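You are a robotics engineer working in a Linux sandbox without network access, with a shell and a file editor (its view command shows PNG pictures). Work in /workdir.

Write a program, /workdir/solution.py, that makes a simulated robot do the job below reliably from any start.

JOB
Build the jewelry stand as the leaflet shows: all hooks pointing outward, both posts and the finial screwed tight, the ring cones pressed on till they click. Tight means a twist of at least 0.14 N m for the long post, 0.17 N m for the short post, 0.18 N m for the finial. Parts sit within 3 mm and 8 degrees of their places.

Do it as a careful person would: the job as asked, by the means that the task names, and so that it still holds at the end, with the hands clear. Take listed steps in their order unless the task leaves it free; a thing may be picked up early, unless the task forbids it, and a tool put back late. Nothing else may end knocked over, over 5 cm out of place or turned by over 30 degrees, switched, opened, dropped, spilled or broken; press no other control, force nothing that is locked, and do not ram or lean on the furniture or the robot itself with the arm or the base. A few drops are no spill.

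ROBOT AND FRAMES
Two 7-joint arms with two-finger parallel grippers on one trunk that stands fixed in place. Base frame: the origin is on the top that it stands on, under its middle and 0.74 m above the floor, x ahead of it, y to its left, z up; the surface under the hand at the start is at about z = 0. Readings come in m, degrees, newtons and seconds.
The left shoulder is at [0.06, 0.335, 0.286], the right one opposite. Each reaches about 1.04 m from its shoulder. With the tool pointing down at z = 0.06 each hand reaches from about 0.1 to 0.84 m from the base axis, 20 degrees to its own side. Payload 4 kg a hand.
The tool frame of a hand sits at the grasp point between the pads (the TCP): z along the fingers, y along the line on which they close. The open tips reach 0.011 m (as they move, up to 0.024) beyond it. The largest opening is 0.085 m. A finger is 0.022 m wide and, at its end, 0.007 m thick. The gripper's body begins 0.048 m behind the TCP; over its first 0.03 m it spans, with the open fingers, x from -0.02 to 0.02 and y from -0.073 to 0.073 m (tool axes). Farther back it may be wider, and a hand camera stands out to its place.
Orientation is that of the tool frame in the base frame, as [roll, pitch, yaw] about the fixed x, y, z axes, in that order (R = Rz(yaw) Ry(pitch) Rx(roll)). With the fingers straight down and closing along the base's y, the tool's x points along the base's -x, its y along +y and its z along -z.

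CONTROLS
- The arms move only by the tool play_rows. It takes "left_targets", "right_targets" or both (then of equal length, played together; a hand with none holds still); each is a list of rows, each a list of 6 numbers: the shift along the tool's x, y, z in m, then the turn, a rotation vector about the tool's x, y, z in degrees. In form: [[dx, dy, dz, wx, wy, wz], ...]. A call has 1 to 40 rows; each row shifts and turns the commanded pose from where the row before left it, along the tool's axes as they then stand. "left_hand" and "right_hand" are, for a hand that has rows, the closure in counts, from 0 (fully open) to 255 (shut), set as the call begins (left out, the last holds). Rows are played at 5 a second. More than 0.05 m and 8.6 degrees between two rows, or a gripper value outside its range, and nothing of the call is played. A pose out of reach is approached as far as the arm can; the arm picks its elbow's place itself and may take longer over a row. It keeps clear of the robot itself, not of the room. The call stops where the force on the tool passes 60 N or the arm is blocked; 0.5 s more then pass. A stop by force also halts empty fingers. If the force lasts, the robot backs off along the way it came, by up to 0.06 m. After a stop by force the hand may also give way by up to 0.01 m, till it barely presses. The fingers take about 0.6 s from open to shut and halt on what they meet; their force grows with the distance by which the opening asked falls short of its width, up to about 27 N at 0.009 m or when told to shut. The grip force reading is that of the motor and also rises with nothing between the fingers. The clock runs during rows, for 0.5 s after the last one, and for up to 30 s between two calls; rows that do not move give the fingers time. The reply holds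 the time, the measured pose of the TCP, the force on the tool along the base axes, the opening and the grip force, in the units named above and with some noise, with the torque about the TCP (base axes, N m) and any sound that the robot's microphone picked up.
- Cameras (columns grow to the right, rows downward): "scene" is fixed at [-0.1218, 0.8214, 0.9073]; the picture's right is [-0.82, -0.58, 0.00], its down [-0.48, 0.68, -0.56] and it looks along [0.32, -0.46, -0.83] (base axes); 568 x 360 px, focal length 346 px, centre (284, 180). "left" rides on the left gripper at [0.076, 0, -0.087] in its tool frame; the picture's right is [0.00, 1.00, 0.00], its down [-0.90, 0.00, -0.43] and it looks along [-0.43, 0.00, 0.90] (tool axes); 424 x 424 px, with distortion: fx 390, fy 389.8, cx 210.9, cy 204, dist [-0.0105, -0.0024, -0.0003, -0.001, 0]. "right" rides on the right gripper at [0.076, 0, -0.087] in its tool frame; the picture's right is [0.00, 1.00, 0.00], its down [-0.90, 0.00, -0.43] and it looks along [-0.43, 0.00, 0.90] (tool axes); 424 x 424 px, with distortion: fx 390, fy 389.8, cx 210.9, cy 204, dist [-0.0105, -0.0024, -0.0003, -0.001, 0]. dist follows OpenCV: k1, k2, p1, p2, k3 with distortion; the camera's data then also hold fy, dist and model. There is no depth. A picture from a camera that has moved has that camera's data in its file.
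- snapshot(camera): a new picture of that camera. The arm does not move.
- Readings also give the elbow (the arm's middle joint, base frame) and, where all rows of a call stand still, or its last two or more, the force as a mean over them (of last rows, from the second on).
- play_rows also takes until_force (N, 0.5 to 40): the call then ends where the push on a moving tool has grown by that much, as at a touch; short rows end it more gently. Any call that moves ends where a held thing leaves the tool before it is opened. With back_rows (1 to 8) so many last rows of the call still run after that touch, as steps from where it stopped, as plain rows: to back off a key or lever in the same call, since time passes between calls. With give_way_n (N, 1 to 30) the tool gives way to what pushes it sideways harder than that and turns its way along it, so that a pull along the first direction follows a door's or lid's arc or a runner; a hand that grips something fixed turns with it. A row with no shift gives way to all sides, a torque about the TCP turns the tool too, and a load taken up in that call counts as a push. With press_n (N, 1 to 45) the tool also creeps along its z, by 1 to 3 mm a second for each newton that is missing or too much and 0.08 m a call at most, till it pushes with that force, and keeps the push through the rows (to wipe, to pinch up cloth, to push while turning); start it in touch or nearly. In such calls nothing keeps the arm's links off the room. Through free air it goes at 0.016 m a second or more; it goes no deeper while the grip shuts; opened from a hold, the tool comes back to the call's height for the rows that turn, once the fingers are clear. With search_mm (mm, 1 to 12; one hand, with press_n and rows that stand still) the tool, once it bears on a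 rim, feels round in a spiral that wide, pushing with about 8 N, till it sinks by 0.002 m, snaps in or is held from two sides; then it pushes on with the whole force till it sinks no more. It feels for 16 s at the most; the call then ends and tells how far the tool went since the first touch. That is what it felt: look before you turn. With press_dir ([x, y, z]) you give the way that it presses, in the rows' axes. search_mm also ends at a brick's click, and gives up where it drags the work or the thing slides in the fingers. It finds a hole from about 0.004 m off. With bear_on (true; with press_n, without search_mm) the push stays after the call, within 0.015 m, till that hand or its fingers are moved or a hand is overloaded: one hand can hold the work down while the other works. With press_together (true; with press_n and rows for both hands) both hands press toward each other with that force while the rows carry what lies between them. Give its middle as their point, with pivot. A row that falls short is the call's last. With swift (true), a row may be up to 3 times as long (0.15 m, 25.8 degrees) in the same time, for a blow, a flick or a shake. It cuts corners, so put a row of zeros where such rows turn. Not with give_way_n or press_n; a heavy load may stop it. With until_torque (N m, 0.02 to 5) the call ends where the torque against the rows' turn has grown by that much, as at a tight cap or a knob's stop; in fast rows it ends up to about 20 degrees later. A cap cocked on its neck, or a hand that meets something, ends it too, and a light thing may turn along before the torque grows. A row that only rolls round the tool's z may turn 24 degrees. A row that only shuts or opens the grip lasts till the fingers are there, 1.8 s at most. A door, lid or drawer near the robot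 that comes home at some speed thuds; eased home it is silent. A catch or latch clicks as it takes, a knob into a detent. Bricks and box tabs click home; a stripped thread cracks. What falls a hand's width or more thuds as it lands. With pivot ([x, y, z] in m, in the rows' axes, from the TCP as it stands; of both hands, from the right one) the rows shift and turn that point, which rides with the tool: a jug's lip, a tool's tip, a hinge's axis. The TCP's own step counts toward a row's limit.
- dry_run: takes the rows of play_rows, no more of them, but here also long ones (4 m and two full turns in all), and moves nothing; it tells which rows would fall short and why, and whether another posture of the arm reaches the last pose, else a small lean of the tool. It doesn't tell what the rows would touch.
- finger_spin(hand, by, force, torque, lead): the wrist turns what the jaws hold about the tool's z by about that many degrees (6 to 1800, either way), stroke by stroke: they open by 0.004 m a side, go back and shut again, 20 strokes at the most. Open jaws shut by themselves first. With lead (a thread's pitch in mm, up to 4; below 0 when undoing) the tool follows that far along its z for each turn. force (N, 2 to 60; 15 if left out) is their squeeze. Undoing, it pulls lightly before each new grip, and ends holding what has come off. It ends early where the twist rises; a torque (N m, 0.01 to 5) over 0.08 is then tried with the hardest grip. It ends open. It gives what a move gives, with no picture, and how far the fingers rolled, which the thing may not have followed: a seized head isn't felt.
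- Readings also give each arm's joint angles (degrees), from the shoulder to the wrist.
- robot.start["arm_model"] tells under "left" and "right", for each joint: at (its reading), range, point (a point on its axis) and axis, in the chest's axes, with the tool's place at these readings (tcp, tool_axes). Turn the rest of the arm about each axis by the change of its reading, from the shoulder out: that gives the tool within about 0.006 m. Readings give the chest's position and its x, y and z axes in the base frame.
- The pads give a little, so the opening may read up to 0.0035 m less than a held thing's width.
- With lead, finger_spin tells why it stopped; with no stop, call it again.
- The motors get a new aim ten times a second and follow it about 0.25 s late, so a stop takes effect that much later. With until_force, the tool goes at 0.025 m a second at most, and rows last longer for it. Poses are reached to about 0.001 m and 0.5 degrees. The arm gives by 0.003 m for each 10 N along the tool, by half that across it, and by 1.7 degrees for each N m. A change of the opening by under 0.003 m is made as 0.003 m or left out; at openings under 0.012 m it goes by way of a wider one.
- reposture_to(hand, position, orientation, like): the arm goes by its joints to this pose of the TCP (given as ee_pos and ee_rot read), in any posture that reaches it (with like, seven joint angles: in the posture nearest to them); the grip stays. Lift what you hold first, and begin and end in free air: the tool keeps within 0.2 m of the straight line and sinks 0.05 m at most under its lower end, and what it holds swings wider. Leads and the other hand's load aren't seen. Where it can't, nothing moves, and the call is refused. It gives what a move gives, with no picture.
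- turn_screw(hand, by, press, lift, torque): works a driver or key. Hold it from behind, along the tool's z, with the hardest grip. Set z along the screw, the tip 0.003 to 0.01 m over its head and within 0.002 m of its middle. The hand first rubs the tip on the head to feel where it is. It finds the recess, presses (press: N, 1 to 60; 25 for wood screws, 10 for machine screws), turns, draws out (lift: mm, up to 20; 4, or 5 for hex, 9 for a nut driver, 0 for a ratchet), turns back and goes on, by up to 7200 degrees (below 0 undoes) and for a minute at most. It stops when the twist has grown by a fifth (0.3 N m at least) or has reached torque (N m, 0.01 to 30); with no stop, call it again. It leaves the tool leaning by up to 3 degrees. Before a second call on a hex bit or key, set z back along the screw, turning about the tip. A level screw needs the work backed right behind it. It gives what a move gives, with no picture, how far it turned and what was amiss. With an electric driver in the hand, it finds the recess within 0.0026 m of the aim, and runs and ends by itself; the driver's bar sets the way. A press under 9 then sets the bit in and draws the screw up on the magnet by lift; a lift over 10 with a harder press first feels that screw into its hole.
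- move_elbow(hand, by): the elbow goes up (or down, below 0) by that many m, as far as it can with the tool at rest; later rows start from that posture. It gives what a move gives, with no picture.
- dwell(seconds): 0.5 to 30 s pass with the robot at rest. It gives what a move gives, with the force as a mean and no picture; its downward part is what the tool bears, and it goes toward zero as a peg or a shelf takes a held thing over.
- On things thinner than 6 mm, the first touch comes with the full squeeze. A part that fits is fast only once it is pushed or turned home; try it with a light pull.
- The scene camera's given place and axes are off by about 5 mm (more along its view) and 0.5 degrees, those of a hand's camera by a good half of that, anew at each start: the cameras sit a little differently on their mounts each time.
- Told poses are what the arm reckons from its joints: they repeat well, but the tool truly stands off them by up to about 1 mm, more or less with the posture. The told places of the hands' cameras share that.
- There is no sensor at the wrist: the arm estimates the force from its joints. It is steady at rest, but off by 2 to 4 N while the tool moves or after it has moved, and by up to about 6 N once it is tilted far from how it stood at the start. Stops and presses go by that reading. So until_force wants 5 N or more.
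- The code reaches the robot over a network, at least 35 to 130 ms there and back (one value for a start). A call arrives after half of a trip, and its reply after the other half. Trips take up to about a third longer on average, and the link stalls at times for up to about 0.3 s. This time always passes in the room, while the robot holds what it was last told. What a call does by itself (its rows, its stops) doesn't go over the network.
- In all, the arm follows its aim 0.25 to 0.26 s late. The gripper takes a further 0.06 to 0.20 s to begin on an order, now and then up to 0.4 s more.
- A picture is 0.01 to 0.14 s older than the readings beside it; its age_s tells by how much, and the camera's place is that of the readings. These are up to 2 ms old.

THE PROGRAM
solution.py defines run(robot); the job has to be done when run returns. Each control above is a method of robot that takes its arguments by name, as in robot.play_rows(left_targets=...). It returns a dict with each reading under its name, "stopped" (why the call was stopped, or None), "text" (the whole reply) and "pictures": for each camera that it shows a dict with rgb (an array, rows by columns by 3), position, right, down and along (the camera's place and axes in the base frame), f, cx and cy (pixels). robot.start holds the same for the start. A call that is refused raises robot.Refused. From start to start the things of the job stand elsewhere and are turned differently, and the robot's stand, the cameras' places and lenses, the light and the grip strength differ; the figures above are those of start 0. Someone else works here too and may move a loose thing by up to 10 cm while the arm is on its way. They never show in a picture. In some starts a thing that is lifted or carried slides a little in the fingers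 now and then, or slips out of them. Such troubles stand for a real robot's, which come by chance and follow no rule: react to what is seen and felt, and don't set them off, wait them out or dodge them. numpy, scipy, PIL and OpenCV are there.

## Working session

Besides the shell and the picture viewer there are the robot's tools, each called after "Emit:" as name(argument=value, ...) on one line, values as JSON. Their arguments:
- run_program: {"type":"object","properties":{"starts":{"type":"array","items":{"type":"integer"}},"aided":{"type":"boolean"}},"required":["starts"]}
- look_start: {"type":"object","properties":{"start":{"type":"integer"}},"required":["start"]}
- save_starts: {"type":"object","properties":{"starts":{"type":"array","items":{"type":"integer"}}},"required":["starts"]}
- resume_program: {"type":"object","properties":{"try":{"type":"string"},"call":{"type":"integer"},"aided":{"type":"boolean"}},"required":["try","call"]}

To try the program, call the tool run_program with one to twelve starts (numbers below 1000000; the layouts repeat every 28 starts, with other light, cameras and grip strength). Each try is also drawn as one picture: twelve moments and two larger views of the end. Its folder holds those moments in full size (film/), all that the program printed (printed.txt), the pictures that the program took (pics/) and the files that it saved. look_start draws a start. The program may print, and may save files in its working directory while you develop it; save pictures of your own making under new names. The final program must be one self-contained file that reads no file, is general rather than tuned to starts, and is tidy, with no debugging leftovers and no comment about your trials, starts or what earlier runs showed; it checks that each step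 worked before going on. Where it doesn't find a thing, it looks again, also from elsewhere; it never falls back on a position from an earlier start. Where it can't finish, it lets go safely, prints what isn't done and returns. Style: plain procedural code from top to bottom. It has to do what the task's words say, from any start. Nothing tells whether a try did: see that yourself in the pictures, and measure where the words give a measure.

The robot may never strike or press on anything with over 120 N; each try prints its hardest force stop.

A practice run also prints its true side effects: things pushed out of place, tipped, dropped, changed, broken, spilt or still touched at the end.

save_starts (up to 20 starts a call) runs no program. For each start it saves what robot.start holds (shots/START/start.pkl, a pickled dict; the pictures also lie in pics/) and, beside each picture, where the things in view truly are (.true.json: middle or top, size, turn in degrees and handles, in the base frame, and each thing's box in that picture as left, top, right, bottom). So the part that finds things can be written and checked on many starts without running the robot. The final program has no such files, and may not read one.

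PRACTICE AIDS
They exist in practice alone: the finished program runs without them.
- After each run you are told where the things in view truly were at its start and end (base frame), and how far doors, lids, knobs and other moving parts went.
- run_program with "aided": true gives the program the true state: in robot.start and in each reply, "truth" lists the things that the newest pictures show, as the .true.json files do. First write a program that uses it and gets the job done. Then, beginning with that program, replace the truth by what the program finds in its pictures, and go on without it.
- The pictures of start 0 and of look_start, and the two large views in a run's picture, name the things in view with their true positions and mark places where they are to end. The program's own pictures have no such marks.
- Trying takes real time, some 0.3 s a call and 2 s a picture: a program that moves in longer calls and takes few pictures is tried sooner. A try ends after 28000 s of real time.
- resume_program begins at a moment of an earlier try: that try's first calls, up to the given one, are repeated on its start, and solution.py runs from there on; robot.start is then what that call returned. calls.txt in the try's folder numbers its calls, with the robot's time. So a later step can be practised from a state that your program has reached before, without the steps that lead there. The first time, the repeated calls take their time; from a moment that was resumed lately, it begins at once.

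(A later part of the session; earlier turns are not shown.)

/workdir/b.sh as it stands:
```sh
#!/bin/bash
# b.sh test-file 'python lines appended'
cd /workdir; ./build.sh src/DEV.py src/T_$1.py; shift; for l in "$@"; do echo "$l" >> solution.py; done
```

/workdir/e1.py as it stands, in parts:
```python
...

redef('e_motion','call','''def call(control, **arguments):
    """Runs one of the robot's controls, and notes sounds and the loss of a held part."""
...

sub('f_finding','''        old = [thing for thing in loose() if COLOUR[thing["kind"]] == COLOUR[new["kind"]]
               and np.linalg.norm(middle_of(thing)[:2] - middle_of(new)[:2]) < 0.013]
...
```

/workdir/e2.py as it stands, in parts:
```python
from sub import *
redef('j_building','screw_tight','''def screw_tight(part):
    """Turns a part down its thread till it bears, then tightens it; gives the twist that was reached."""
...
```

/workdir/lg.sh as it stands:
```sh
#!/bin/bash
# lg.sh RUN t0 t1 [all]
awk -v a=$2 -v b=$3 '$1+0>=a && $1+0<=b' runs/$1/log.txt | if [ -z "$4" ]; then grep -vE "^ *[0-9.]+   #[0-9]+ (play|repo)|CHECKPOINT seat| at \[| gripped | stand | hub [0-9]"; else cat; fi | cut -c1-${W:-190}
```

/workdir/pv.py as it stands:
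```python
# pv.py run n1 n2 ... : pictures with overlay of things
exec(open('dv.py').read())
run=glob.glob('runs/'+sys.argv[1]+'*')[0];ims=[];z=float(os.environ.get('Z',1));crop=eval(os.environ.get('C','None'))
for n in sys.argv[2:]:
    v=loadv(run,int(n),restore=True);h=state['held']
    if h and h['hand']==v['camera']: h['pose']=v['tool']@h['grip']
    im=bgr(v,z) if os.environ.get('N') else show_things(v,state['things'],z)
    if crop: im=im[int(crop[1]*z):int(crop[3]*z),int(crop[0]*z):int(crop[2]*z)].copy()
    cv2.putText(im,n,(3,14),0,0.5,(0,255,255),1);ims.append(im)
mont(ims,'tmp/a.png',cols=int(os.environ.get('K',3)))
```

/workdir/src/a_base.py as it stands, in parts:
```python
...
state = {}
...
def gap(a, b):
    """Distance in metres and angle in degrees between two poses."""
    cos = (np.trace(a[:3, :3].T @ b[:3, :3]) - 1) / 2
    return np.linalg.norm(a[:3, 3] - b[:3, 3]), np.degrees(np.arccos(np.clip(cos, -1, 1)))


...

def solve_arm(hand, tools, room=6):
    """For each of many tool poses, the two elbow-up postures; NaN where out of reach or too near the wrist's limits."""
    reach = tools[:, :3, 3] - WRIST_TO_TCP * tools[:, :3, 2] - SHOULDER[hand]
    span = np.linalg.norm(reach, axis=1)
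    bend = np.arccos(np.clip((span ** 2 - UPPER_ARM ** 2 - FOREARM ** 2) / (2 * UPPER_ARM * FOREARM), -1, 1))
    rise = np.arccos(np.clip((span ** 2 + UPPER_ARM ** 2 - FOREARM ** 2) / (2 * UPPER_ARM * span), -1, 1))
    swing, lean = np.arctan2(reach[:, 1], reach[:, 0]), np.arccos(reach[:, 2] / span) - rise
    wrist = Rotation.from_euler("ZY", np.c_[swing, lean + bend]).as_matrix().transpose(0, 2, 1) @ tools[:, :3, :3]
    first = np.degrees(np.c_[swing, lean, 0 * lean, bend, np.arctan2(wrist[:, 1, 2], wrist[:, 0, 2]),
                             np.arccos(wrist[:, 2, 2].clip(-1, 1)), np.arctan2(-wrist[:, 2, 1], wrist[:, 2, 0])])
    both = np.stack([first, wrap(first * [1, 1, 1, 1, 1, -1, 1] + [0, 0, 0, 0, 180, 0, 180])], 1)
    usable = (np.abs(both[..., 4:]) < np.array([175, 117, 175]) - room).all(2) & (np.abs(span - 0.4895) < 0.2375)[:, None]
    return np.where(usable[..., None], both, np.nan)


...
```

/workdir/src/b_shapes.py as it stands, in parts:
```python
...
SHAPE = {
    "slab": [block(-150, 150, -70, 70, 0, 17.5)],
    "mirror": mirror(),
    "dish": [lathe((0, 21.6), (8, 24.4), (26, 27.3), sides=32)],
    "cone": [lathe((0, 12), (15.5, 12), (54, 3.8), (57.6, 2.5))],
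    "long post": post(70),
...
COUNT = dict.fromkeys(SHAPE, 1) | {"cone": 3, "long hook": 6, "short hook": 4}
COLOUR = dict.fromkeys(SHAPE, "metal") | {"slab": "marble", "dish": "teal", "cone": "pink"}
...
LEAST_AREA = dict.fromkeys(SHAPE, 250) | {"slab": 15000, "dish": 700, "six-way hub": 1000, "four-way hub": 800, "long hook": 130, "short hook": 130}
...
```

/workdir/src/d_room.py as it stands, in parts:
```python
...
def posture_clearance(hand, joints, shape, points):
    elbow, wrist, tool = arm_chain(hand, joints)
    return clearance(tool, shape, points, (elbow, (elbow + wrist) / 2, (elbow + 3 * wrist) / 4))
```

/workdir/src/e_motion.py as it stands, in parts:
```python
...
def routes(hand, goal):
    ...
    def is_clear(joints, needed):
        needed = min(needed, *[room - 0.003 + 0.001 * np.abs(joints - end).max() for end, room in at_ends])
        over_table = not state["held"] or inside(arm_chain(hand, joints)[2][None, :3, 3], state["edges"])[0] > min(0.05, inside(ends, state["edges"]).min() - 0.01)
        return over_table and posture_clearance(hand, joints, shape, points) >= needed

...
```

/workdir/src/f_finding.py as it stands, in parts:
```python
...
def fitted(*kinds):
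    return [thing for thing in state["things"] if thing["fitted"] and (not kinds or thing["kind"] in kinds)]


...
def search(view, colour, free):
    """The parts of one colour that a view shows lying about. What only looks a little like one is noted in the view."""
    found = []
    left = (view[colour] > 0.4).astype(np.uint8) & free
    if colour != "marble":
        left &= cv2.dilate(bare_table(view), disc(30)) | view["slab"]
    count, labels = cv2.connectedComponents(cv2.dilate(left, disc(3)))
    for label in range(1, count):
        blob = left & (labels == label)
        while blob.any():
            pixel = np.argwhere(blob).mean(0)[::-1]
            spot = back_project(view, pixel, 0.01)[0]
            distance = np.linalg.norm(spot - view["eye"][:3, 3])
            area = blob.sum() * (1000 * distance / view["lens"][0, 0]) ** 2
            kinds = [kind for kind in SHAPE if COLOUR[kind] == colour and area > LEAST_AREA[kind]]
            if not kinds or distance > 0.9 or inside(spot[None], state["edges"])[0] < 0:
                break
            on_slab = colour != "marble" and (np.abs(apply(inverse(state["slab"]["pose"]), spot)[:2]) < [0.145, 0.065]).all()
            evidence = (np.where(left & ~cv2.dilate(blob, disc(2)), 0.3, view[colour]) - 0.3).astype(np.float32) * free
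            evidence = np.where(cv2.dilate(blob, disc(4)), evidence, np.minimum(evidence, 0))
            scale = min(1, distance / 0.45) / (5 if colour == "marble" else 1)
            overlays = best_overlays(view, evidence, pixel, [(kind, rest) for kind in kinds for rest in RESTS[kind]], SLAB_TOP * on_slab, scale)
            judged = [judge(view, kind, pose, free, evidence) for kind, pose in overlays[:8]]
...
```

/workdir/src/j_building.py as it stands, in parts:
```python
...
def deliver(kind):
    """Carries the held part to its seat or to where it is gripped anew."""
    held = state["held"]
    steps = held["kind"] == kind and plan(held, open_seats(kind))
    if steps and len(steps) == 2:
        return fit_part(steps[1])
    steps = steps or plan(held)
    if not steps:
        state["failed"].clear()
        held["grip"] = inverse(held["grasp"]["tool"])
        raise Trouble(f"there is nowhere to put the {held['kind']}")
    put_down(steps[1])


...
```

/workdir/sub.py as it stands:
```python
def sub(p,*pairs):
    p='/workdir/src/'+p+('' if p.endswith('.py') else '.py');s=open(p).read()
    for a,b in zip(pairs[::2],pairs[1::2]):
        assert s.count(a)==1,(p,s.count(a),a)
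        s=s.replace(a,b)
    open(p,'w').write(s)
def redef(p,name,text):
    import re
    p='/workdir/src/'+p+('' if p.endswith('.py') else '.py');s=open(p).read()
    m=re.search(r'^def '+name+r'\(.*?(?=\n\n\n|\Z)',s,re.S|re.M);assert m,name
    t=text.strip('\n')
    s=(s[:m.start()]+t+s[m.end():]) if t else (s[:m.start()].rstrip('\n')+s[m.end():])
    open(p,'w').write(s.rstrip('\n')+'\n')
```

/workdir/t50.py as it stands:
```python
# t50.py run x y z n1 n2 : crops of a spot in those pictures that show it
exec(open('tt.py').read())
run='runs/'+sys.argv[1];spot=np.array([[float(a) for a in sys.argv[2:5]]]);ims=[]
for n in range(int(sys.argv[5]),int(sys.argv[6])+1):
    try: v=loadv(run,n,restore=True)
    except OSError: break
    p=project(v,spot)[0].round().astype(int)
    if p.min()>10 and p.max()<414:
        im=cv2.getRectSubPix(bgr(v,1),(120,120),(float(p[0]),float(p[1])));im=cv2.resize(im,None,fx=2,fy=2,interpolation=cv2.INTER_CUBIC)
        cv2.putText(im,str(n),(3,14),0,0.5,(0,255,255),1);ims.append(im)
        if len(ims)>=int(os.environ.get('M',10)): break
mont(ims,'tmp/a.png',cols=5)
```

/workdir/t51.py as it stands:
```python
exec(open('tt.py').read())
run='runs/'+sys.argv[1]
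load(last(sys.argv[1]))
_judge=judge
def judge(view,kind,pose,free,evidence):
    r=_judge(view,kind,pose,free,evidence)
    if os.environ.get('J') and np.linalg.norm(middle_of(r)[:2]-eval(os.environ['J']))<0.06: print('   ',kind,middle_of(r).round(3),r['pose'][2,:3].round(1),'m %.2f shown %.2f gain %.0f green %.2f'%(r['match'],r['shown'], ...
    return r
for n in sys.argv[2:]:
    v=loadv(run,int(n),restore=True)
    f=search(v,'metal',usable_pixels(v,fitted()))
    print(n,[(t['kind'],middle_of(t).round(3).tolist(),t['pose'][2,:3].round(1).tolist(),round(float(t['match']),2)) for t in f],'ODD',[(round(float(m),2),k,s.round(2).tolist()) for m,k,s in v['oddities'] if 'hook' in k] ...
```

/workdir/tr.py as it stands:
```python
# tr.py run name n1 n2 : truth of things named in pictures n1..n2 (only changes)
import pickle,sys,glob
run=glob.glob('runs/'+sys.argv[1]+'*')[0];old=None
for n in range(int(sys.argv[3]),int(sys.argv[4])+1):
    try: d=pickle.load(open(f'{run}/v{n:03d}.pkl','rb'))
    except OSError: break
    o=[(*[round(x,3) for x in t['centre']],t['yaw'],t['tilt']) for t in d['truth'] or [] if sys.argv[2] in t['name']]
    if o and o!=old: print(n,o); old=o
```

```bash
cd /workdir && cat > e8.py <<'EOF'
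from sub import *
sub('a_base','''def solve_arm(hand, tools, room=6):''','''def freedom(joints):
    """How far, in degrees, postures are from the singular ones, in which the arm cannot tell the force on its tool."""
    return np.hypot(joints[..., 5], np.minimum(np.abs(joints[..., 1]), np.abs(np.abs(joints[..., 4]) - 90)))


def solve_arm(hand, tools, room=6):''',
'''    return np.where(usable[..., None], both, np.nan)''','''    return np.where((usable & (freedom(both) > 15))[..., None], both, np.nan)''')
sub('e_motion','''        return over_table and posture_clearance(hand, joints, shape, points) >= needed''',
'''        return over_table and freedom(joints) > min(13, freedom(start) - 2) and posture_clearance(hand, joints, shape, points) >= needed''')
EOF
python e8.py; cat t42.py; ./lg.sh 027_start17 940 1230 | grep -v "CHECKP" | awk '/picture/{printf "p%s ",$4;next}{print}' | cut -c1-200 | head -50; grep -n "no clear way" runs/02[4-7]*/log.txt | cut -c1-100
```

```text
exec(open('tt.py').read())
# seat reach for all layouts
load('runs/025_start10/c0426.pkl')
state['leaflet']=np.zeros((0,3));state['clutter'][:]=False;state['failed']=[];state['held']=None
state['walls']=np.array([[1,0,-2.]])
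for s in range(28):
    T=[t for t in truth(s) if t['name']=='marble slab']
    if not T: print(s,'no slab');continue
    t=T[0];yaw=t['yaw']
    if yaw is None: print(t);break
    slab=shift(*t['centre'][:2])@turn('z',yaw)
    state['slab']={'kind':'slab','pose':slab,'fitted':True};state['things']=[state['slab']];out=[]
    state['rest']={'left':np.array([60,0,0,70,0,100,0]),'right':np.array([-60,0,0,70,0,100,0])}
    for kind in STEPS:
        for seat in SEATS[kind][:COUNT[kind]]:
            goals=[slab@x for x in SEATS[kind]] if COUNT[kind]==1 else [slab@seat]
            poses=np.array([p for g in goals for p in alike(kind,g)]);best=np.inf
            for h in HANDS:
                pts=with_other_arm(obstacles(),h)
                opts=[(c[k]+g['cost'],g,j[k]) for g in GRASPS[kind] if g['fits'] for c,j in [reach_costs(h,g,poses)] for k in np.flatnonzero(np.isfinite(c))]
                for c,g,j in sorted(opts,key=lambda o:o[0])[:40]:
                    if c>best: break
                    best=min(best,c+room_cost(h,g['shape'],j,pts))
            if best>330: out.append((kind,np.round((slab@seat)[:2,3],2).tolist(),round(best) if best<1e9 else 'INF'))
            state['things'].append({'kind':kind,'pose':slab@seat,'fitted':True})
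    print(s,t['centre'][:2],yaw,out,flush=True)
  950.6   REFUSED reposture_to [0.246 0.356 0.189] [  82.   39.   -0.   91. -113.  -17.   98.] from [ 51.  36.  -2. 100. -49.  48.  72.] reposture_to was refused: it found no way there; noth
  953.3   REFUSED reposture_to [0.246 0.356 0.189] [  82.   39.   -0.   91. -113.  -17.   98.] from [ 64.  38.  -5.  96. -80.  14.  85.] reposture_to was refused: it found no way there; noth
p72   956.9 grip long hook 0.8639 [-0.0006 -0.0001 -0.0005] 0.8471
p73   967.3 sits long hook 0.8727 0.9016 stuck 0.8684 [-0.0002  0.0003  0.0031] 4.5776
p74   978.5 TROUBLE there was no way to fit a long hook
  978.5 SQUEEZE long hook 387.8897
p75  1012.2 spot long hook 0.8307 1.0 [0.2739 0.0581 0.0072]
p76  1026.0 TROUBLE there was no way to fit a long hook
 1026.0 SQUEEZE long hook 245.9286
p77  1050.6 spot long hook 0.8547 1.0 [0.274  0.0582 0.0072]
p78  1067.4 TROUBLE there was no way to fit a long hook
p79  1072.5 TROUBLE there was no way to fit a long hook
 1072.5 SQUEEZE long hook 808.5327
p80  1099.4 spot long hook 0.8577 1.0 [0.274  0.0581 0.0072]
p81  1120.4 TROUBLE there was no way to fit a long hook
 1120.4 PLAN long hook [('l', [18], 0, 230, [0.27, 0.06]), ('l', [18], 0, 28, [0.45, 0.06]), ('r', [0], 0, 19, [0.45, 0.06]), ('r', [0], 0, 361, [0.2, 0.1]), ('l', [61], 0, 12, [0.2, 0.1]), 
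p82  1133.5 spot long hook 0.8542 1.0 [0.2738 0.0584 0.0072]
 1142.6 SQUEEZE long hook 270.3463
p83  1174.9 spot long hook 0.8483 1.0 [0.2729 0.0579 0.0071]
 1182.2 TROUBLE there was no way to fit a long hook
p84  1197.3 grip long hook 0.9228 [-0.0002  0.      0.0001] 0.5236
 1205.3 PLAN long hook [('l', [5], 0, 22, [0.44, 0.07]), ('l', [5], 0, 371, [0.44, -0.02]), ('l', [61], 0, 26, [0.44, -0.02]), ('l', [61], 0, 90, [0.29, 0.39])]
p85  1212.2 spot long hook 0.8918 1.0 [0.4448 0.0665 0.0073]
 1225.6   REFUSED reposture_to [0.434 0.002 0.097] [ 15.  44.   0. 131.  63. -52. -30.] from [ 44.  29.  -0. 115.  26.  20.  22.] reposture_to was refused: it found no way there; nothing mov
runs/024_start22/log.txt:791: 1120.3 TROUBLE the right arm finds no clear way
runs/024_start9/log.txt:176:  267.8 TROUBLE the right arm finds no clear way
runs/025_start2/log.txt:326:  427.2 TROUBLE the right arm finds no clear way
runs/025_start2/log.txt:429:  589.5 TROUBLE the right arm finds no clear way
runs/025_start2/log.txt:515:  718.8 TROUBLE the right arm finds no clear way
runs/025_start4/log.txt:1232: 2005.3 TROUBLE the right arm finds no clear way
runs/025_start4/log.txt:1266: 2030.1 TROUBLE the right arm finds no clear way
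runs/026_start13/log.txt:265:  361.8 TROUBLE the right arm finds no clear way
runs/026_start13/log.txt:267:  361.8 TROUBLE the right arm finds no clear way
runs/026_start13/log.txt:308:  434.3 TROUBLE the right arm finds no clear way
runs/026_start14/log.txt:922: 1419.3 TROUBLE the right arm finds no clear way
runs/026_start8/log.txt:178:  255.2 TROUBLE the right arm finds no clear way
runs/027_start12/log.txt:146:  193.2 TROUBLE the right arm finds no clear way
runs/027_start16/log.txt:997: 1432.2 TROUBLE the right arm finds no clear way
runs/027_start18/log.txt:98:  160.9 TROUBLE the right arm finds no clear way
runs/027_start18/log.txt:130:  191.7 TROUBLE the right arm finds no clear way
runs/027_start18/log.txt:727: 1027.0 TROUBLE the left arm finds no clear way
runs/027_start19/log.txt:128:  188.3 TROUBLE the left arm finds no clear way
runs/027_start19/log.txt:321:  430.8 TROUBLE the left arm finds no clear way
runs/027_start19/log.txt:345:  442.3 TROUBLE the left arm finds no clear way
runs/027_start19/log.txt:532:  802.8 TROUBLE the right arm finds no clear way
runs/027_start19/log.txt:781: 1105.5 TROUBLE the left arm finds no clear way
runs/027_start19/log.txt:1192: 1683.4 TROUBLE the right arm finds no clear way
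runs/027_start19/log.txt:1311: 1825.7 TROUBLE the left arm finds no clear way
runs/027_start19/log.txt:1313: 1825.7 TROUBLE the left arm finds no clear way
runs/027_start19/log.txt:1315: 1825.7 TROUBLE the left arm finds no clear way
runs/027_start19/log.txt:1317: 1825.7 TROUBLE the left arm finds no clear way
runs/027_start19/log.txt:1319: 1825.7 TROUBLE the left arm finds no clear way
runs/027_start19/log.txt:1321: 1825.7 TROUBLE the left arm finds no clear way
runs/027_start19/log.txt:1323: 1825.7 TROUBLE the left arm finds no clear way
```

```bash
cd /workdir && W=200 ./lg.sh 027_start17 1010 1183 all | grep -E "uforce|gripped|SQUE|'hand': 255" | cut -c1-200; grep -c "REFUSED" runs/027*/log.txt; Z=1.2 python pv.py 027_start17 74 75 77 80 82 83
```

```text
 1018.3   #419 play_r l {'uforce': 10} [0.2667, 0.0526, 0.0368] F [-2.9, 0.8, 8.0] w 0.0234  
 1018.3 gripped 0.0234 0.014 [-0.0004 -0.0004 -0.0032]
 1021.0 TROUBLE the long hook was not gripped well
 1026.0 SQUEEZE long hook 245.9286
 1057.2   #428 play_r l {'uforce': 10} [0.2674, 0.0534, 0.0375] F [-2.0, 0.2, 4.8] w 0.0245  ['stopped in row 8 (left hand): FORCE; ']
 1057.2 gripped 0.0245 0.014 [-0.0015 -0.0001 -0.0035]
 1059.8 TROUBLE the long hook was not gripped well
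 1072.5 SQUEEZE long hook 808.5327
 1105.7   #439 play_r l {'uforce': 10} [0.2669, 0.0523, 0.0368] F [-0.2, 0.3, 8.4] w 0.0234  
 1105.7 gripped 0.0234 0.014 [-0.0003 -0.0006 -0.0033]
 1108.4 TROUBLE the long hook was not gripped well
 1139.9   #452 play_r l {'uforce': 10} [0.2676, 0.0534, 0.0369] F [0.0, 1.3, 11.5] w 0.0245  
 1139.9 gripped 0.0245 0.014 [-0.0015 -0.0005 -0.0029]
 1142.6 TROUBLE the long hook was not gripped well
 1142.6 SQUEEZE long hook 270.3463
 1179.3   #459 play_r l {'uforce': 10} [0.2668, 0.0532, 0.0332] F [-1.2, -0.2, 2.1] w 0.0234  
 1180.3   #460 play_r l {'hand': 255} [0.2665, 0.0533, 0.0343] F [-1.0, -0.3, 2.6] w 0.014  
 1180.3 gripped 0.014 0.014 [ 0.0005  0.0001 -0.0006]
runs/027_start12/log.txt:16
runs/027_start15/log.txt:3
runs/027_start16/log.txt:19
runs/027_start17/log.txt:7
runs/027_start18/log.txt:36
runs/027_start19/log.txt:76
runs/027_start20/log.txt:7
runs/027_start21/log.txt:14
```

View /workdir/tmp/a.png

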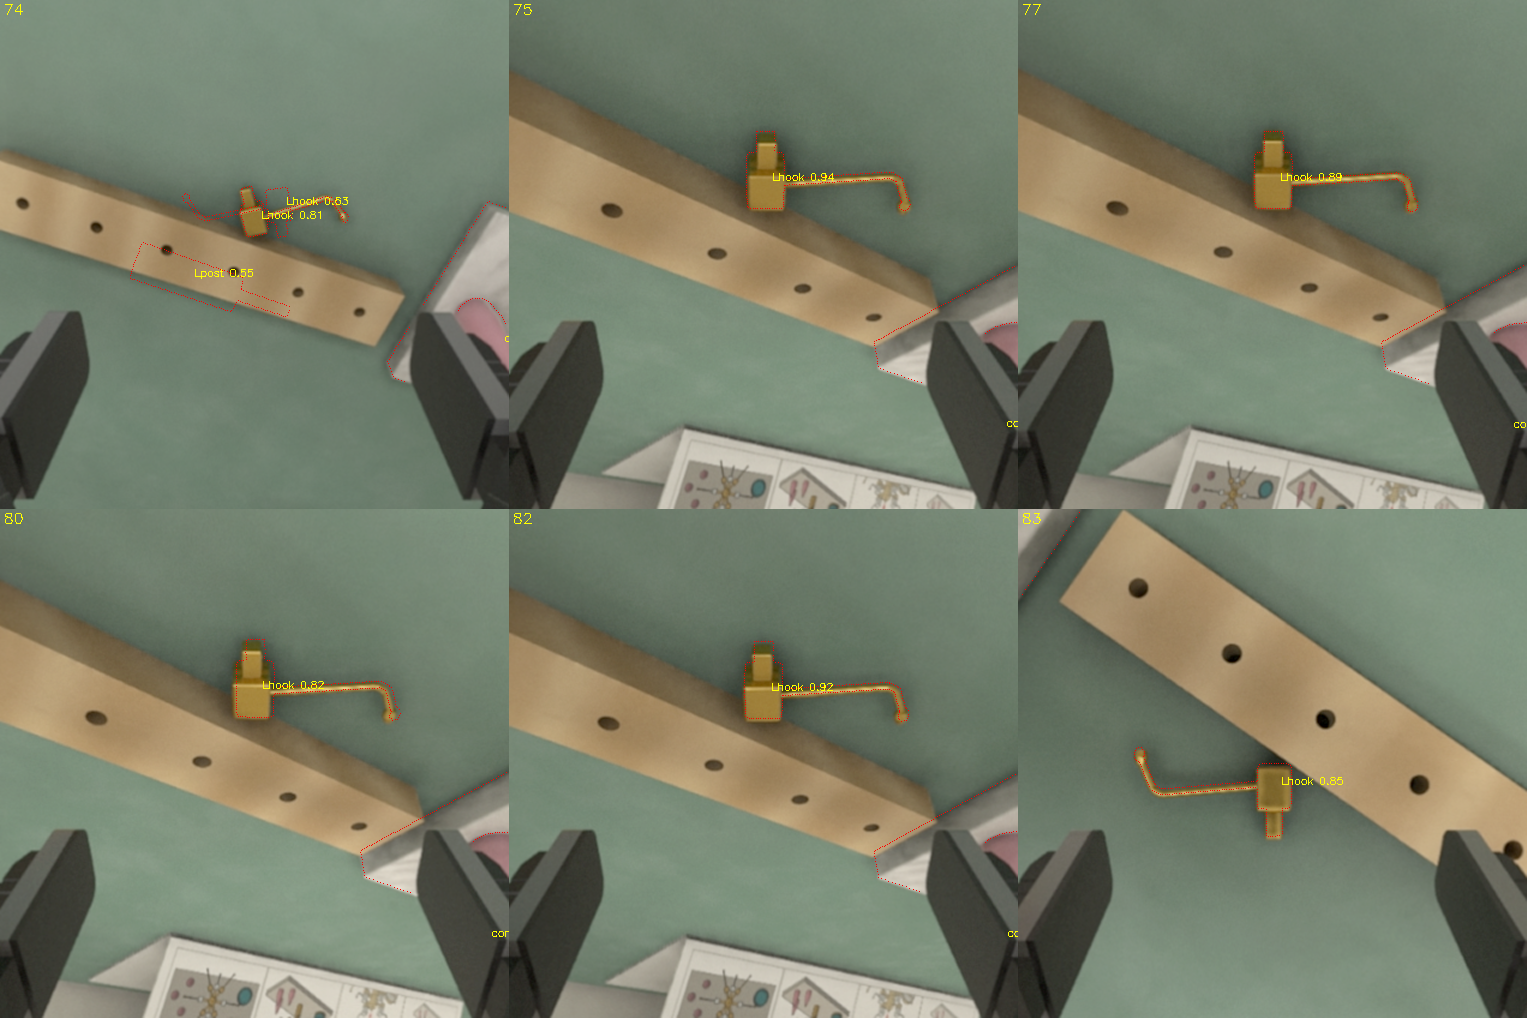

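```bash
cd /workdir && grep -h "REFUSED" runs/02[67]*/log.txt | sed 's/.*refused: //' | cut -c1-70 | sed 's/[0-9.]\+/N/g' | sort | uniq -c; W=150 ./lg.sh 027_start19 1800 1850 all | sed 's/reposture_to was.*//' | cut -c1-170 | head -50
```

```text
    241 it found no way there; nothing moved
 1802.1   #733 repost l  [0.2184, 0.0667, 0.3643] F [0.4, -0.5, 2.0] w 0.0852 7.0 ['stops so far: 4, the hardest at 84 N']
 1802.1   #734 picture 120 left
 1802.1 hub 0.7785 1.0 [-0. -0. -0.] 0.0156
 1802.1 stand 0.6545 0.6826 [-0.0002  0.0002  0.0001] -0.3461
 1802.1 hub 0.7702 1.0 [ 0.0001 -0.0001 -0.    ] 0.3164
 1802.1 sits short hook 0.9474 0.5385 stuck 0.7581 [-0.0001 -0.0003  0.0052] 1.5016
 1802.1 sits short hook 0.7692 0.6452 stuck 0.7901 [-0.0007 -0.001   0.0033] 2.8336
 1802.1 sits short hook 0.7778 0.6337 stuck 0.7391 [-0.0002 -0.0003  0.0063] 9.8376
 1802.1 sits short hook 0.8929 0.5632 stuck 0.8182 [-0.0002 -0.0006  0.0014] 1.2978
 1802.1 ALIGN 0.1125
 1802.1 CHECKPOINT finial 734
 1802.1 PLAN finial [('l', [23], 0, 153, [0.08, 0.12]), ('l', [23], 0, 30, [0.4, -0.24]), ('l', [16], 0, 29, [0.4, -0.24]), ('l', [16], 0, 76, [0.24, 
 1805.7   #735 repost l  [0.2203, 0.0667, 0.4844] F [1.4, 1.6, -0.2] w 0.0852 8.0 ['stops so far: 4, the hardest at 84 N']
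 1807.7   #736 repost l  [0.1955, 0.1581, 0.4307] F [-1.7, 0.4, -0.1] w 0.0852 0.0 ['stops so far: 4, the hardest at 84 N']
 1812.2   #737 repost l  [-0.1172, 0.1998, 0.4312] F [1.1, 0.4, 2.9] w 0.0852 6.0 ['stops so far: 4, the hardest at 84 N']
 1814.8   #738 repost l  [0.0536, 0.1219, 0.2045] F [-0.9, 1.4, -2.2] w 0.0852 1.0 ['stops so far: 4, the hardest at 84 N']
 1816.7   #739 repost l  [0.0533, 0.1225, 0.0842] F [-1.1, 0.3, -0.4] w 0.0852 1.0 ['stops so far: 4, the hardest at 84 N']
 1816.7   #740 picture 121 left
 1816.7 spot finial 0.9375 1.0 [0.0777 0.1173 0.0138]
 1820.8   #741 play_r l {'hand': 146} [0.0544, 0.1226, 0.0551] F [0.3, 1.6, 0.5] w 0.0368  ['stops so far: 4, the hardest at 84 N']
 1822.9   #742 play_r l {'uforce': 10} [0.0535, 0.1226, 0.0253] F [0.0, 2.6, 0.2] w 0.0368  ['stops so far: 4, the hardest at 84 N']
 1823.9   #743 play_r l {'hand': 255} [0.0536, 0.1226, 0.0253] F [0.4, 3.0, 0.4] w 0.0268  ['stops so far: 4, the hardest at 84 N']
 1823.9 gripped 0.0268 0.0266 [-0.0001 -0.0001 -0.0002]
 1825.7   #744 play_r l  [0.0533, 0.1231, 0.0854] F [-1.5, 0.6, -0.4] w 0.0268  ['stops so far: 4, the hardest at 84 N']
 1825.7 CHECKPOINT finial 744
 1825.7 TROUBLE the left arm finds no clear way
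 1825.7 CHECKPOINT finial 744
 1825.7 TROUBLE the left arm finds no clear way
 1825.7 CHECKPOINT finial 744
 1825.7 TROUBLE the left arm finds no clear way
 1825.7 CHECKPOINT finial 744
 1825.7 TROUBLE the left arm finds no clear way
 1825.7 CHECKPOINT finial 744
 1825.7 TROUBLE the left arm finds no clear way
 1825.7 CHECKPOINT finial 744
 1825.7 TROUBLE the left arm finds no clear way
 1825.7 CHECKPOINT finial 744
 1825.7 TROUBLE the left arm finds no clear way
 1825.7 CHECKPOINT finial 744
 1832.7   #745 repost l  [0.1576, 0.2074, 0.2051] F [-1.1, 0.7, -1.4] w 0.0268 0.0 ['stops so far: 4, the hardest at 84 N']
 1837.3   #746 repost l  [0.2617, 0.2935, 0.2051] F [0.2, -0.7, -0.4] w 0.0268 2.0 ['stops so far: 4, the hardest at 84 N']
 1837.3   REFUSED reposture_to [0.518 0.438 0.308] [-14.  -1.   0. 131.  72.  -2.  25.] from [  7. -11.   2. 137.  -4.  48. 106.] 
 1840.5   #747 repost l  [0.4177, 0.4268, 0.2542] F [-1.8, 2.0, -0.7] w 0.0268 1.0 ['stops so far: 4, the hardest at 84 N']
 1840.5   REFUSED reposture_to [0.518 0.438 0.308] [-14.  -1.   0. 131.  72.  -2.  25.] from [ -5.  -6.   0. 134.  33.  23.  67.] 
 1842.3   #748 repost l  [0.478, 0.4473, 0.2892] F [1.0, 0.0, -2.8] w 0.0268 3.0 ['stops so far: 4, the hardest at 84 N']
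 1844.3   #749 repost l  [0.5184, 0.4375, 0.3084] F [-0.7, 2.2, -1.5] w 0.0268 13.0 ['stops so far: 4, the hardest at 84 N']
 1844.3   REFUSED reposture_to [0.366 0.38  0.205] [-34.   8.   0. 125. 148. -52. -56.] from [-16.  -1.  -2. 131.  59.  -2.  38.] 
 1844.3   REFUSED reposture_to [0.521 0.386 0.289] [-25.   3.  -1. 128. 104. -27.  -9.] from [-16.  -1.  -2. 131.  59.  -2.  38.] 
 1845.8   #750 repost l  [0.5382, 0.4171, 0.3132] F [0.6, 1.2, -3.2] w 0.0268 4.0 ['stops so far: 4, the hardest at 84 N']
 1847.8   #751 repost l  [0.5203, 0.3866, 0.2885] F [0.6, 2.1, 0.2] w 0.0268 6.0 ['stops so far: 4, the hardest at 84 N']
```

```bash
cd /workdir && cat > e8.py <<'EOF'
from sub import *
sub('j_building','''        state["failed"].clear()
        view, thing["trust"]''','''        state["failed"] = [(hand, tool) for hand, tool in state["failed"] if thing["snags"] % 6 < 5 and gap(tool, thing["pose"])[0] < 0.05]
        view, thing["trust"]''')
sub('f_finding','''    found = []
    left = (view''','''    found, wanted = [], [kind for kind in SHAPE if COLOUR[kind] == colour and (kind == "slab" or len(fitted(kind)) < COUNT[kind])]
    left = (view''','''[kind for kind in SHAPE if COLOUR[kind] == colour and area > LEAST_AREA[kind]]''','''[kind for kind in wanted if area > LEAST_AREA[kind]]''')
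EOF
python e8.py; sed -i "s/room_cost(h,g\['shape'\],j,pts)/room_cost(h,g['shape'],j,pts,LEAST_ROOM)/" t42.py; (time python t42.py) 2>&1 | grep -v "\[\]$" | cut -c1-250; python t51.py 027_start12 74 75 76 77 87 | cut -c1-400
```

```text
8 [0.29, -0.25] -90.0 [('cone', [0.29, -0.38], 1009)]
24 [0.29, -0.35] -90.0 [('cone', [0.25, -0.44], 1022)]
26 [0.248, -0.248] -94.0 [('cone', [0.24, -0.37], 1009)]

real	0m25.780s
user	0m25.908s
sys	0m0.056s
74 [('long hook', [0.083, -0.034, 0.007], [-0.0, 1.0, -0.0], 0.92), ('long hook', [0.359, 0.007, 0.007], [1.0, 0.0, 0.0], 0.88), ('finial', [0.475, 0.234, 0.013], [-1.0, -0.0, 0.0], 0.98)] ODD [(0.48, 'short hook', [0.04, -0.0, 0.01])]
75 [('long hook', [0.083, -0.036, 0.007], [-0.0, 1.0, -0.0], 0.94), ('long hook', [0.359, 0.005, 0.007], [1.0, -0.0, 0.0], 0.85), ('finial', [0.475, 0.232, 0.013], [-1.0, -0.0, -0.0], 0.92)] ODD [(0.38, 'short hook', [0.79, -0.12, 0.01])]
76 [('long hook', [0.082, -0.036, 0.007], [0.0, 1.0, -0.0], 0.79), ('long hook', [0.357, 0.005, 0.007], [1.0, 0.0, -0.0], 0.87)] ODD []
77 [('long hook', [0.358, 0.006, 0.007], [1.0, -0.0, -0.0], 0.83)] ODD []
87 [] ODD [(0.44, 'long hook', [0.35, 0.01, 0.01]), (0.44, 'short hook', [0.35, 0.01, 0.01]), (0.26, 'long hook', [0.34, 0.1, 0.01]), (0.26, 'short hook', [0.34, 0.1, 0.01]), (0.38, 'long hook', [0.35, 0.02, 0.01]), (0.38, 'short hook', [0.35, 0.02, 0.01]), (0.41, 'long hook', [0.34, -0.01, 0.02]), (0.27, 'long hook', [0.35, -0.06, 0.02]), (0.27, 'short hook', [0.35, -0.06, 0.02]), (0.45, 'short h
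```

```bash
cd /workdir && ./lg.sh 027_start20 1159 1160 | grep CHECK; ./b.sh a 'RESUME="/workdir/runs/027_start12/c0460.pkl"'
```

```text
 1159.3 CHECKPOINT long hook 519
2107 solution.py
```

Emit:
resume_program(try="027_start12", call=460, aided=true)

```text
start 12: the program ran to its end; ended at 2332 s after 442 calls; force stops 0; side effects: none; picture: runs/028_start12/film.png
truly, at the start (base frame, m): marble slab middle [0.29, 0.35, 0.016], turned -90.0 degrees; earring dish middle [0.172, 0.479, 0.013], turned 76.0 degrees; two-sided mirror middle [0.3, 0.571, 0.041], turned -123.0 degrees; six-way hub middle [0.452, 0.518, 0.013], turned 92.0 degrees; long hook middle [0.503, 0.007, 0.007], turned 152.0 degrees; long hook middle [0.237, -0.009, 0.007], turned -131.0 degrees; long hook middle [0.399, 0.105, 0.007], turned -17.0 degrees; long hook middle [0.154, 0.387, 0.007], turned -155.0 degrees; long hook middle [0.078, -0.009, 0.007], turned 91.0 degrees; long hook middle [0.453, -0.072, 0.007], turned -1.0 degrees; four-way hub middle [0.113, 0.682, 0.013], turned -129.0 degrees; short hook middle [0.152, 0.823, 0.007], turned -142.0 degrees; short hook middle [0.416, 0.76, 0.007], turned 127.0 degrees; short hook middle [0.349, 0.768, 0.007], turned 83.0 degrees; ring cone middle [0.407, 0.267, 0.008], turned -113.0 degrees; ring cone middle [0.079, 0.181, 0.008], turned -114.0 degrees
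truly, at the end (base frame, m): marble slab middle [0.29, 0.351, 0.016], turned -90.0 degrees; earring dish middle [0.262, 0.459, 0.031], turned 47.0 degrees; two-sided mirror middle [0.336, 0.45, 0.059], turned -90.0 degrees; six-way hub middle [0.29, 0.351, 0.101], turned 93.0 degrees; long hook middle [0.293, 0.285, 0.108], turned -89.0 degrees; long hook middle [0.296, 0.323, 0.023], turned 23.0 degrees; long hook middle [0.287, 0.417, 0.108], turned 93.0 degrees; long hook middle [0.346, 0.387, 0.106], turned 33.0 degrees; long hook middle [0.349, 0.32, 0.108], turned -28.0 degrees; long hook middle [0.232, 0.382, 0.108], turned 151.0 degrees; four-way hub middle [0.113, 0.682, 0.013], turned -129.0 degrees; short hook middle [0.416, 0.76, 0.007], turned 127.0 degrees; short hook middle [0.303, 0.868, 0.007], turned 72.0 degrees; short hook middle [0.349, 0.768, 0.007], turned 83.0 degrees; ring cone middle [0.33, 0.261, 0.047], turned -59.0 degrees; ring cone middle [0.25, 0.261, 0.047], turned -4.0 degrees
['long hook', 'CRASH'] 2332 1451
```

```bash
cd /workdir && ./lg.sh 028_start12 0 1330 | grep -v "CHECKP" | awk '/picture/{printf "p%s ",$4;next}{print}' | cut -c1-200 | head -50; tail -22 runs/028_start12/log.txt | cut -c1-200
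```

```text
 1075.5 PLAN long hook [('l', [82], 0, 139, [0.36, 0.01]), ('l', [82], 0, 60, [0.44, -0.09]), ('l', [71], 0, 15, [0.44, -0.09]), ('l', [71], 0, 114, [0.29, 0.39])]
p87  1081.7 TROUBLE the long hook is not where it was
p88  1091.0 PLAN long hook [('l', [54], 0, 21, [0.41, -0.03]), ('l', [54], 0, 28, [0.49, -0.06]), ('l', [33], 0, 32, [0.49, -0.06]), ('l', [33], 0, 117, [0.29, 0.39])]
p89  1097.8 spot long hook 0.8568 1.0 [ 0.4042 -0.0341  0.007 ]
p90  1112.3 grip long hook 0.9341 [-0.0003  0.     -0.0002] 0.9756
 1120.1 PLAN long hook [('l', [33], 0, 27, [0.49, -0.06]), ('l', [33], 0, 120, [0.29, 0.39])]
p91  1129.3 spot long hook 0.9145 1.0 [ 0.4878 -0.063   0.0071]
p92  1150.5 grip long hook 0.9507 [ 0.0001 -0.0001  0.0001] 0.5723
p93  1161.7 sits long hook 0.904 0.7872 stuck 0.8693 [0.0002 0.0002 0.0003] 1.4558
p94  1165.2 sits long hook 0.8876 0.82 stuck 0.9101 [ 0.0004 -0.      0.0017] 2.8201
 1165.2 sits long hook 0.8101 0.5966 stuck 0.8161 [0.001  0.     0.0041] 3.7662
 1165.2 sits long hook 0.0 0.8058 stuck 0.1714 [ 0.001  -0.0025  0.0094] 13.8931
 1165.2 sits long hook 0.9406 0.7623 stuck 0.9208 [0.0006 0.0001 0.0021] 3.2136
 1165.2 sits long hook 0.0625 0.7458 stuck 0.2017 [-0.0001 -0.0005  0.0125] 5.766
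 1165.2 sits long hook 0.8837 0.3043 stuck 0.8814 [ 0.0021 -0.0006  0.0078] 3.8969
p95  1171.0 sits long hook 0.0303 0.7431 stuck 0.1927 [-0.0017  0.0029  0.0091] 28.0221
 1171.0 sits long hook 0.0396 0.7217 stuck 0.1207 [-0.0015 -0.0023  0.0092] 15.5794
p96  1174.1 sits long hook 0.1325 0.5725 stuck 0.1923 [-0.0005  0.0003  0.0068] 15.0933
 1174.1 sits long hook 0.1463 0.7812 stuck 0.1957 [-0.0005  0.0006  0.0032] 4.8416
 1174.1 TROUBLE a long hook has left its seat
p97 p98  1184.5 PLAN long hook [('l', [53], 0, 5, [0.4, 0.37]), ('l', [53], 0, 30, [0.41, 0.66]), ('l', [33], 0, 60, [0.41, 0.66]), ('l', [33], 0, 159, [0.33, 0.33])]
p99  1192.4 spot long hook 0.6191 1.0 [0.4059 0.3733 0.0071]
p100 p101  1202.2 EXAMINED long hook 0.8857 [-0.4231  0.4056  0.8901  0.3728 -0.1696  0.0097]
 1202.2 TROUBLE the long hook does not look as expected
 1202.2 RESCUE long hook [0.4018 0.3808 0.0081] 654.7049 62.8848
p102  1211.7 spot long hook 0.6868 1.0 [0.4052 0.3714 0.0096]
p103  1224.8 grip long hook 0.8519 [-0.0005 -0.0001  0.0032] 10.8501
p104 p105 p106 p107 p108  1256.8 EXAMINED long hook 0 None
p109 p110  1263.6 EXAMINED long hook 0.3579 [-0.977   0.309   0.187   0.604  -0.1025  0.0032]
 1263.6 PLAN long hook [('l', [33], 0, 44, [0.4, 0.67]), ('l', [33], 0, 173, [0.33, 0.33])]
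p111  1273.9 spot long hook 0.8575 0.981 [0.3996 0.6722 0.0071]
p112  1298.2 grip long hook 0.8692 [-0.     -0.     -0.0001] 1.52
p113  1309.9 sits long hook 0.898 0.7821 stuck 0.9257 [ 0.0002 -0.0005  0.0008] 1.1628
 1309.9 PLAN long hook [('l', [13], 0, 127, [0.31, 0.67]), ('l', [13], 0, 38, [0.42, 0.61]), ('l', [2], 0, 81, [0.42, 0.61]), ('l', [2], 0, 117, [0.26, 0.33])]
p114  1315.9 spot long hook 0.1449 1.0 [0.311  0.6696 0.0313]
p115 p116  1325.7 EXAMINED long hook 0.4776 [-0.3865  0.2976 -0.5756  0.7409 -0.7207  0.0068]
 1325.7 TROUBLE the long hook does not look as expected
  File "solution.py", line 2092, in run
    build()
    ~~~~~^^
  File "solution.py", line 1997, in build
    advance(kind)
    ~~~~~~~^^^^^^
  File "solution.py", line 1973, in advance
    elif cramped := cramped_part():
                    ~~~~~~~~~~~~^^
  File "solution.py", line 1859, in cramped_part
    kinds = STEPS[:STEPS.index(thing["kind"]) + (COUNT[thing["kind"]] > 1)]
                   ~~~~~~~~~~~^^^^^^^^^^^^^^^
ValueError: 'long hook' is not in list
 2331.6   #901 repost r  [0.6325, -0.2802, 0.4867] F [-1.2, -0.1, -0.3] w 0.0851 2.0 
 2331.6   #902 picture 256 right
 2331.6 TROUBLE a long hook was missing
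 2331.6 GAVE UP no way was found to fit the long hook
 2331.6 CHECKPOINT short post 902
 2331.6 CHECKPOINT short post 902
 2331.6 Traceback (most recent call last):
  File "solution.py", line 2092, in run
    build()
    ~~~~~^^
  File "solution.py", line 1997, in build
    advance(kind)
    ~~~~~~~^^^^^^
  File "solution.py", line 1973, in advance
    elif cramped := cramped_part():
                    ~~~~~~~~~~~~^^
  File "solution.py", line 1859, in cramped_part
    kinds = STEPS[:STEPS.index(thing["kind"]) + (COUNT[thing["kind"]] > 1)]
                   ~~~~~~~~~~~^^^^^^^^^^^^^^^
ValueError: 'long hook' is not in list

 2331.6 CHECKPOINT end 902
```

```bash
cd /workdir && python tr.py 028_start12 "long hook" 87 130 | cut -c1-260 | head -8; python tr.py 027_start12 "long hook" 86 330 | cut -c1-260 | head -12
```

```text
87 [(0.293, 0.285, 0.108, -89.0, 0), (0.258, 0.292, 0.023, 9.0, 90), (0.383, -0.052, 0.007, -154.0, 90), (0.347, 0.387, 0.106, 33.0, 5), (0.425, 0.389, 0.005, 25.0, 90), (0.232, 0.382, 0.106, 151.0, 4)]
90 [(0.293, 0.285, 0.108, -89.0, 0), (0.258, 0.292, 0.023, 9.0, 90), (0.495, -0.038, 0.066, 61.0, 89), (0.347, 0.387, 0.106, 33.0, 5), (0.425, 0.389, 0.005, 25.0, 90), (0.232, 0.382, 0.106, 151.0, 4)]
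91 [(0.293, 0.285, 0.108, -89.0, 0), (0.258, 0.292, 0.023, 9.0, 90), (0.494, -0.038, 0.007, 61.0, 90), (0.347, 0.387, 0.106, 33.0, 5), (0.425, 0.389, 0.005, 25.0, 90), (0.232, 0.382, 0.106, 151.0, 4)]
92 [(0.293, 0.285, 0.108, -89.0, 0), (0.258, 0.292, 0.023, 9.0, 90), (0.291, 0.416, 0.167, 89.0, 0), (0.347, 0.387, 0.106, 33.0, 5), (0.425, 0.389, 0.005, 25.0, 90), (0.232, 0.382, 0.106, 151.0, 4)]
93 [(0.293, 0.285, 0.108, -89.0, 0), (0.258, 0.292, 0.023, 9.0, 90), (0.287, 0.417, 0.108, 93.0, 0), (0.347, 0.387, 0.106, 33.0, 5), (0.425, 0.389, 0.005, 25.0, 90), (0.232, 0.382, 0.106, 151.0, 4)]
103 [(0.293, 0.285, 0.108, -89.0, 0), (0.258, 0.292, 0.023, 9.0, 90), (0.287, 0.417, 0.108, 93.0, 0), (0.347, 0.387, 0.106, 33.0, 5), (0.374, 0.661, 0.066, -178.0, 80), (0.232, 0.382, 0.106, 151.0, 4)]
104 [(0.293, 0.285, 0.108, -89.0, 0), (0.258, 0.292, 0.023, 9.0, 90), (0.287, 0.417, 0.108, 93.0, 0), (0.347, 0.387, 0.106, 33.0, 5), (0.375, 0.665, 0.007, -180.0, 90), (0.232, 0.382, 0.106, 151.0, 4)]
112 [(0.293, 0.285, 0.108, -89.0, 0), (0.258, 0.292, 0.023, 9.0, 90), (0.287, 0.417, 0.108, 93.0, 0), (0.347, 0.387, 0.106, 33.0, 5), (0.35, 0.32, 0.168, -27.0, 1), (0.232, 0.382, 0.106, 151.0, 4)]
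86 [(0.287, 0.284, 0.108, -92.0, 0), (0.232, 0.318, 0.108, -151.0, 0), (0.357, 0.009, 0.033, 78.0, 90), (0.348, 0.382, 0.106, 30.0, 3), (0.346, 0.315, 0.108, -32.0, 0), (0.233, 0.385, 0.106, 148.0, 5)]
```

```bash
cd /workdir && ./lg.sh 028_start12 1326 2400 | grep -v "CHECKP\|EXAMINED" | awk '/picture/{p=$4;next}{print "p" p,$0}' | cut -c1-200 | head -40; python tr.py 028_start12 "long hook" 113 330 | cut -c1-90 | head -8; M=15 python t50.py 028_start12 0.275 0.3 0.023 94 200
```

```text
p138  1450.7 TROUBLE a long hook was missing
p147  1487.8 TROUBLE a long hook was missing
p148  1505.1 TROUBLE there was no way to fit a long hook
p148  1505.1 SHOVE long hook [ 0.366   0.2525  0.2113  0.3113 -0.9063  0.0467] [0.1963 0.2641 0.0467]
p148  1523.0 TROUBLE the right arm finds no clear way
p149  1532.7 TROUBLE there was no way to fit a long hook
p164  1629.3 TROUBLE a long hook was missing
p165  1636.3 TROUBLE there was no way to fit a long hook
p168  1656.1 TROUBLE there was no way to fit a long hook
p168  1656.1 SHOVE long hook [ 0.6124  0.1977  0.3536  0.2645 -0.7071  0.0438] [0.2458 0.3048 0.0438]
p168  1705.9 TROUBLE there was no way to fit a long hook
p170  1724.4 TROUBLE there was no way to fit a long hook
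p181  1816.6 TROUBLE a long hook was missing
p182  1825.2 TROUBLE there was no way to fit a long hook
p192  1887.2 TROUBLE a long hook was missing
p193  1902.7 TROUBLE there was no way to fit a long hook
p194  1913.3 TROUBLE there was no way to fit a long hook
p204  1978.9 TROUBLE a long hook was missing
p205  1995.4 TROUBLE there was no way to fit a long hook
p215  2060.8 TROUBLE a long hook was missing
p217  2090.1 TROUBLE there was no way to fit a long hook
p226  2137.8 TROUBLE a long hook was missing
p227  2153.9 TROUBLE there was no way to fit a long hook
p229  2165.0 TROUBLE there was no way to fit a long hook
p229  2165.0 PLAN long hook [('l', [51], 0, 22, [0.26, 0.87]), ('l', [51], 0, 28, [0.22, 0.95]), ('l', [31], 0, 18, [0.22, 0.95]), ('l', [31], 0, 369, [0.22, 0.94]), ('l', [64], 0, 10, [0.22, 0.9
p230  2174.4 TROUBLE the long hook is not where it was
p244  2255.2 TROUBLE a long hook was missing
p246  2270.8 TROUBLE there was no way to fit a long hook
p256  2331.6 TROUBLE a long hook was missing
p256  2331.6 GAVE UP no way was found to fit the long hook
p256  2331.6 Traceback (most recent call last):
113 [(0.293, 0.285, 0.108, -89.0, 0), (0.258, 0.292, 0.023, 9.0, 90), (0.287, 0.417, 0.108
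169 [(0.293, 0.285, 0.108, -89.0, 0), (0.296, 0.323, 0.023, 23.0, 90), (0.287, 0.417, 0.10
```

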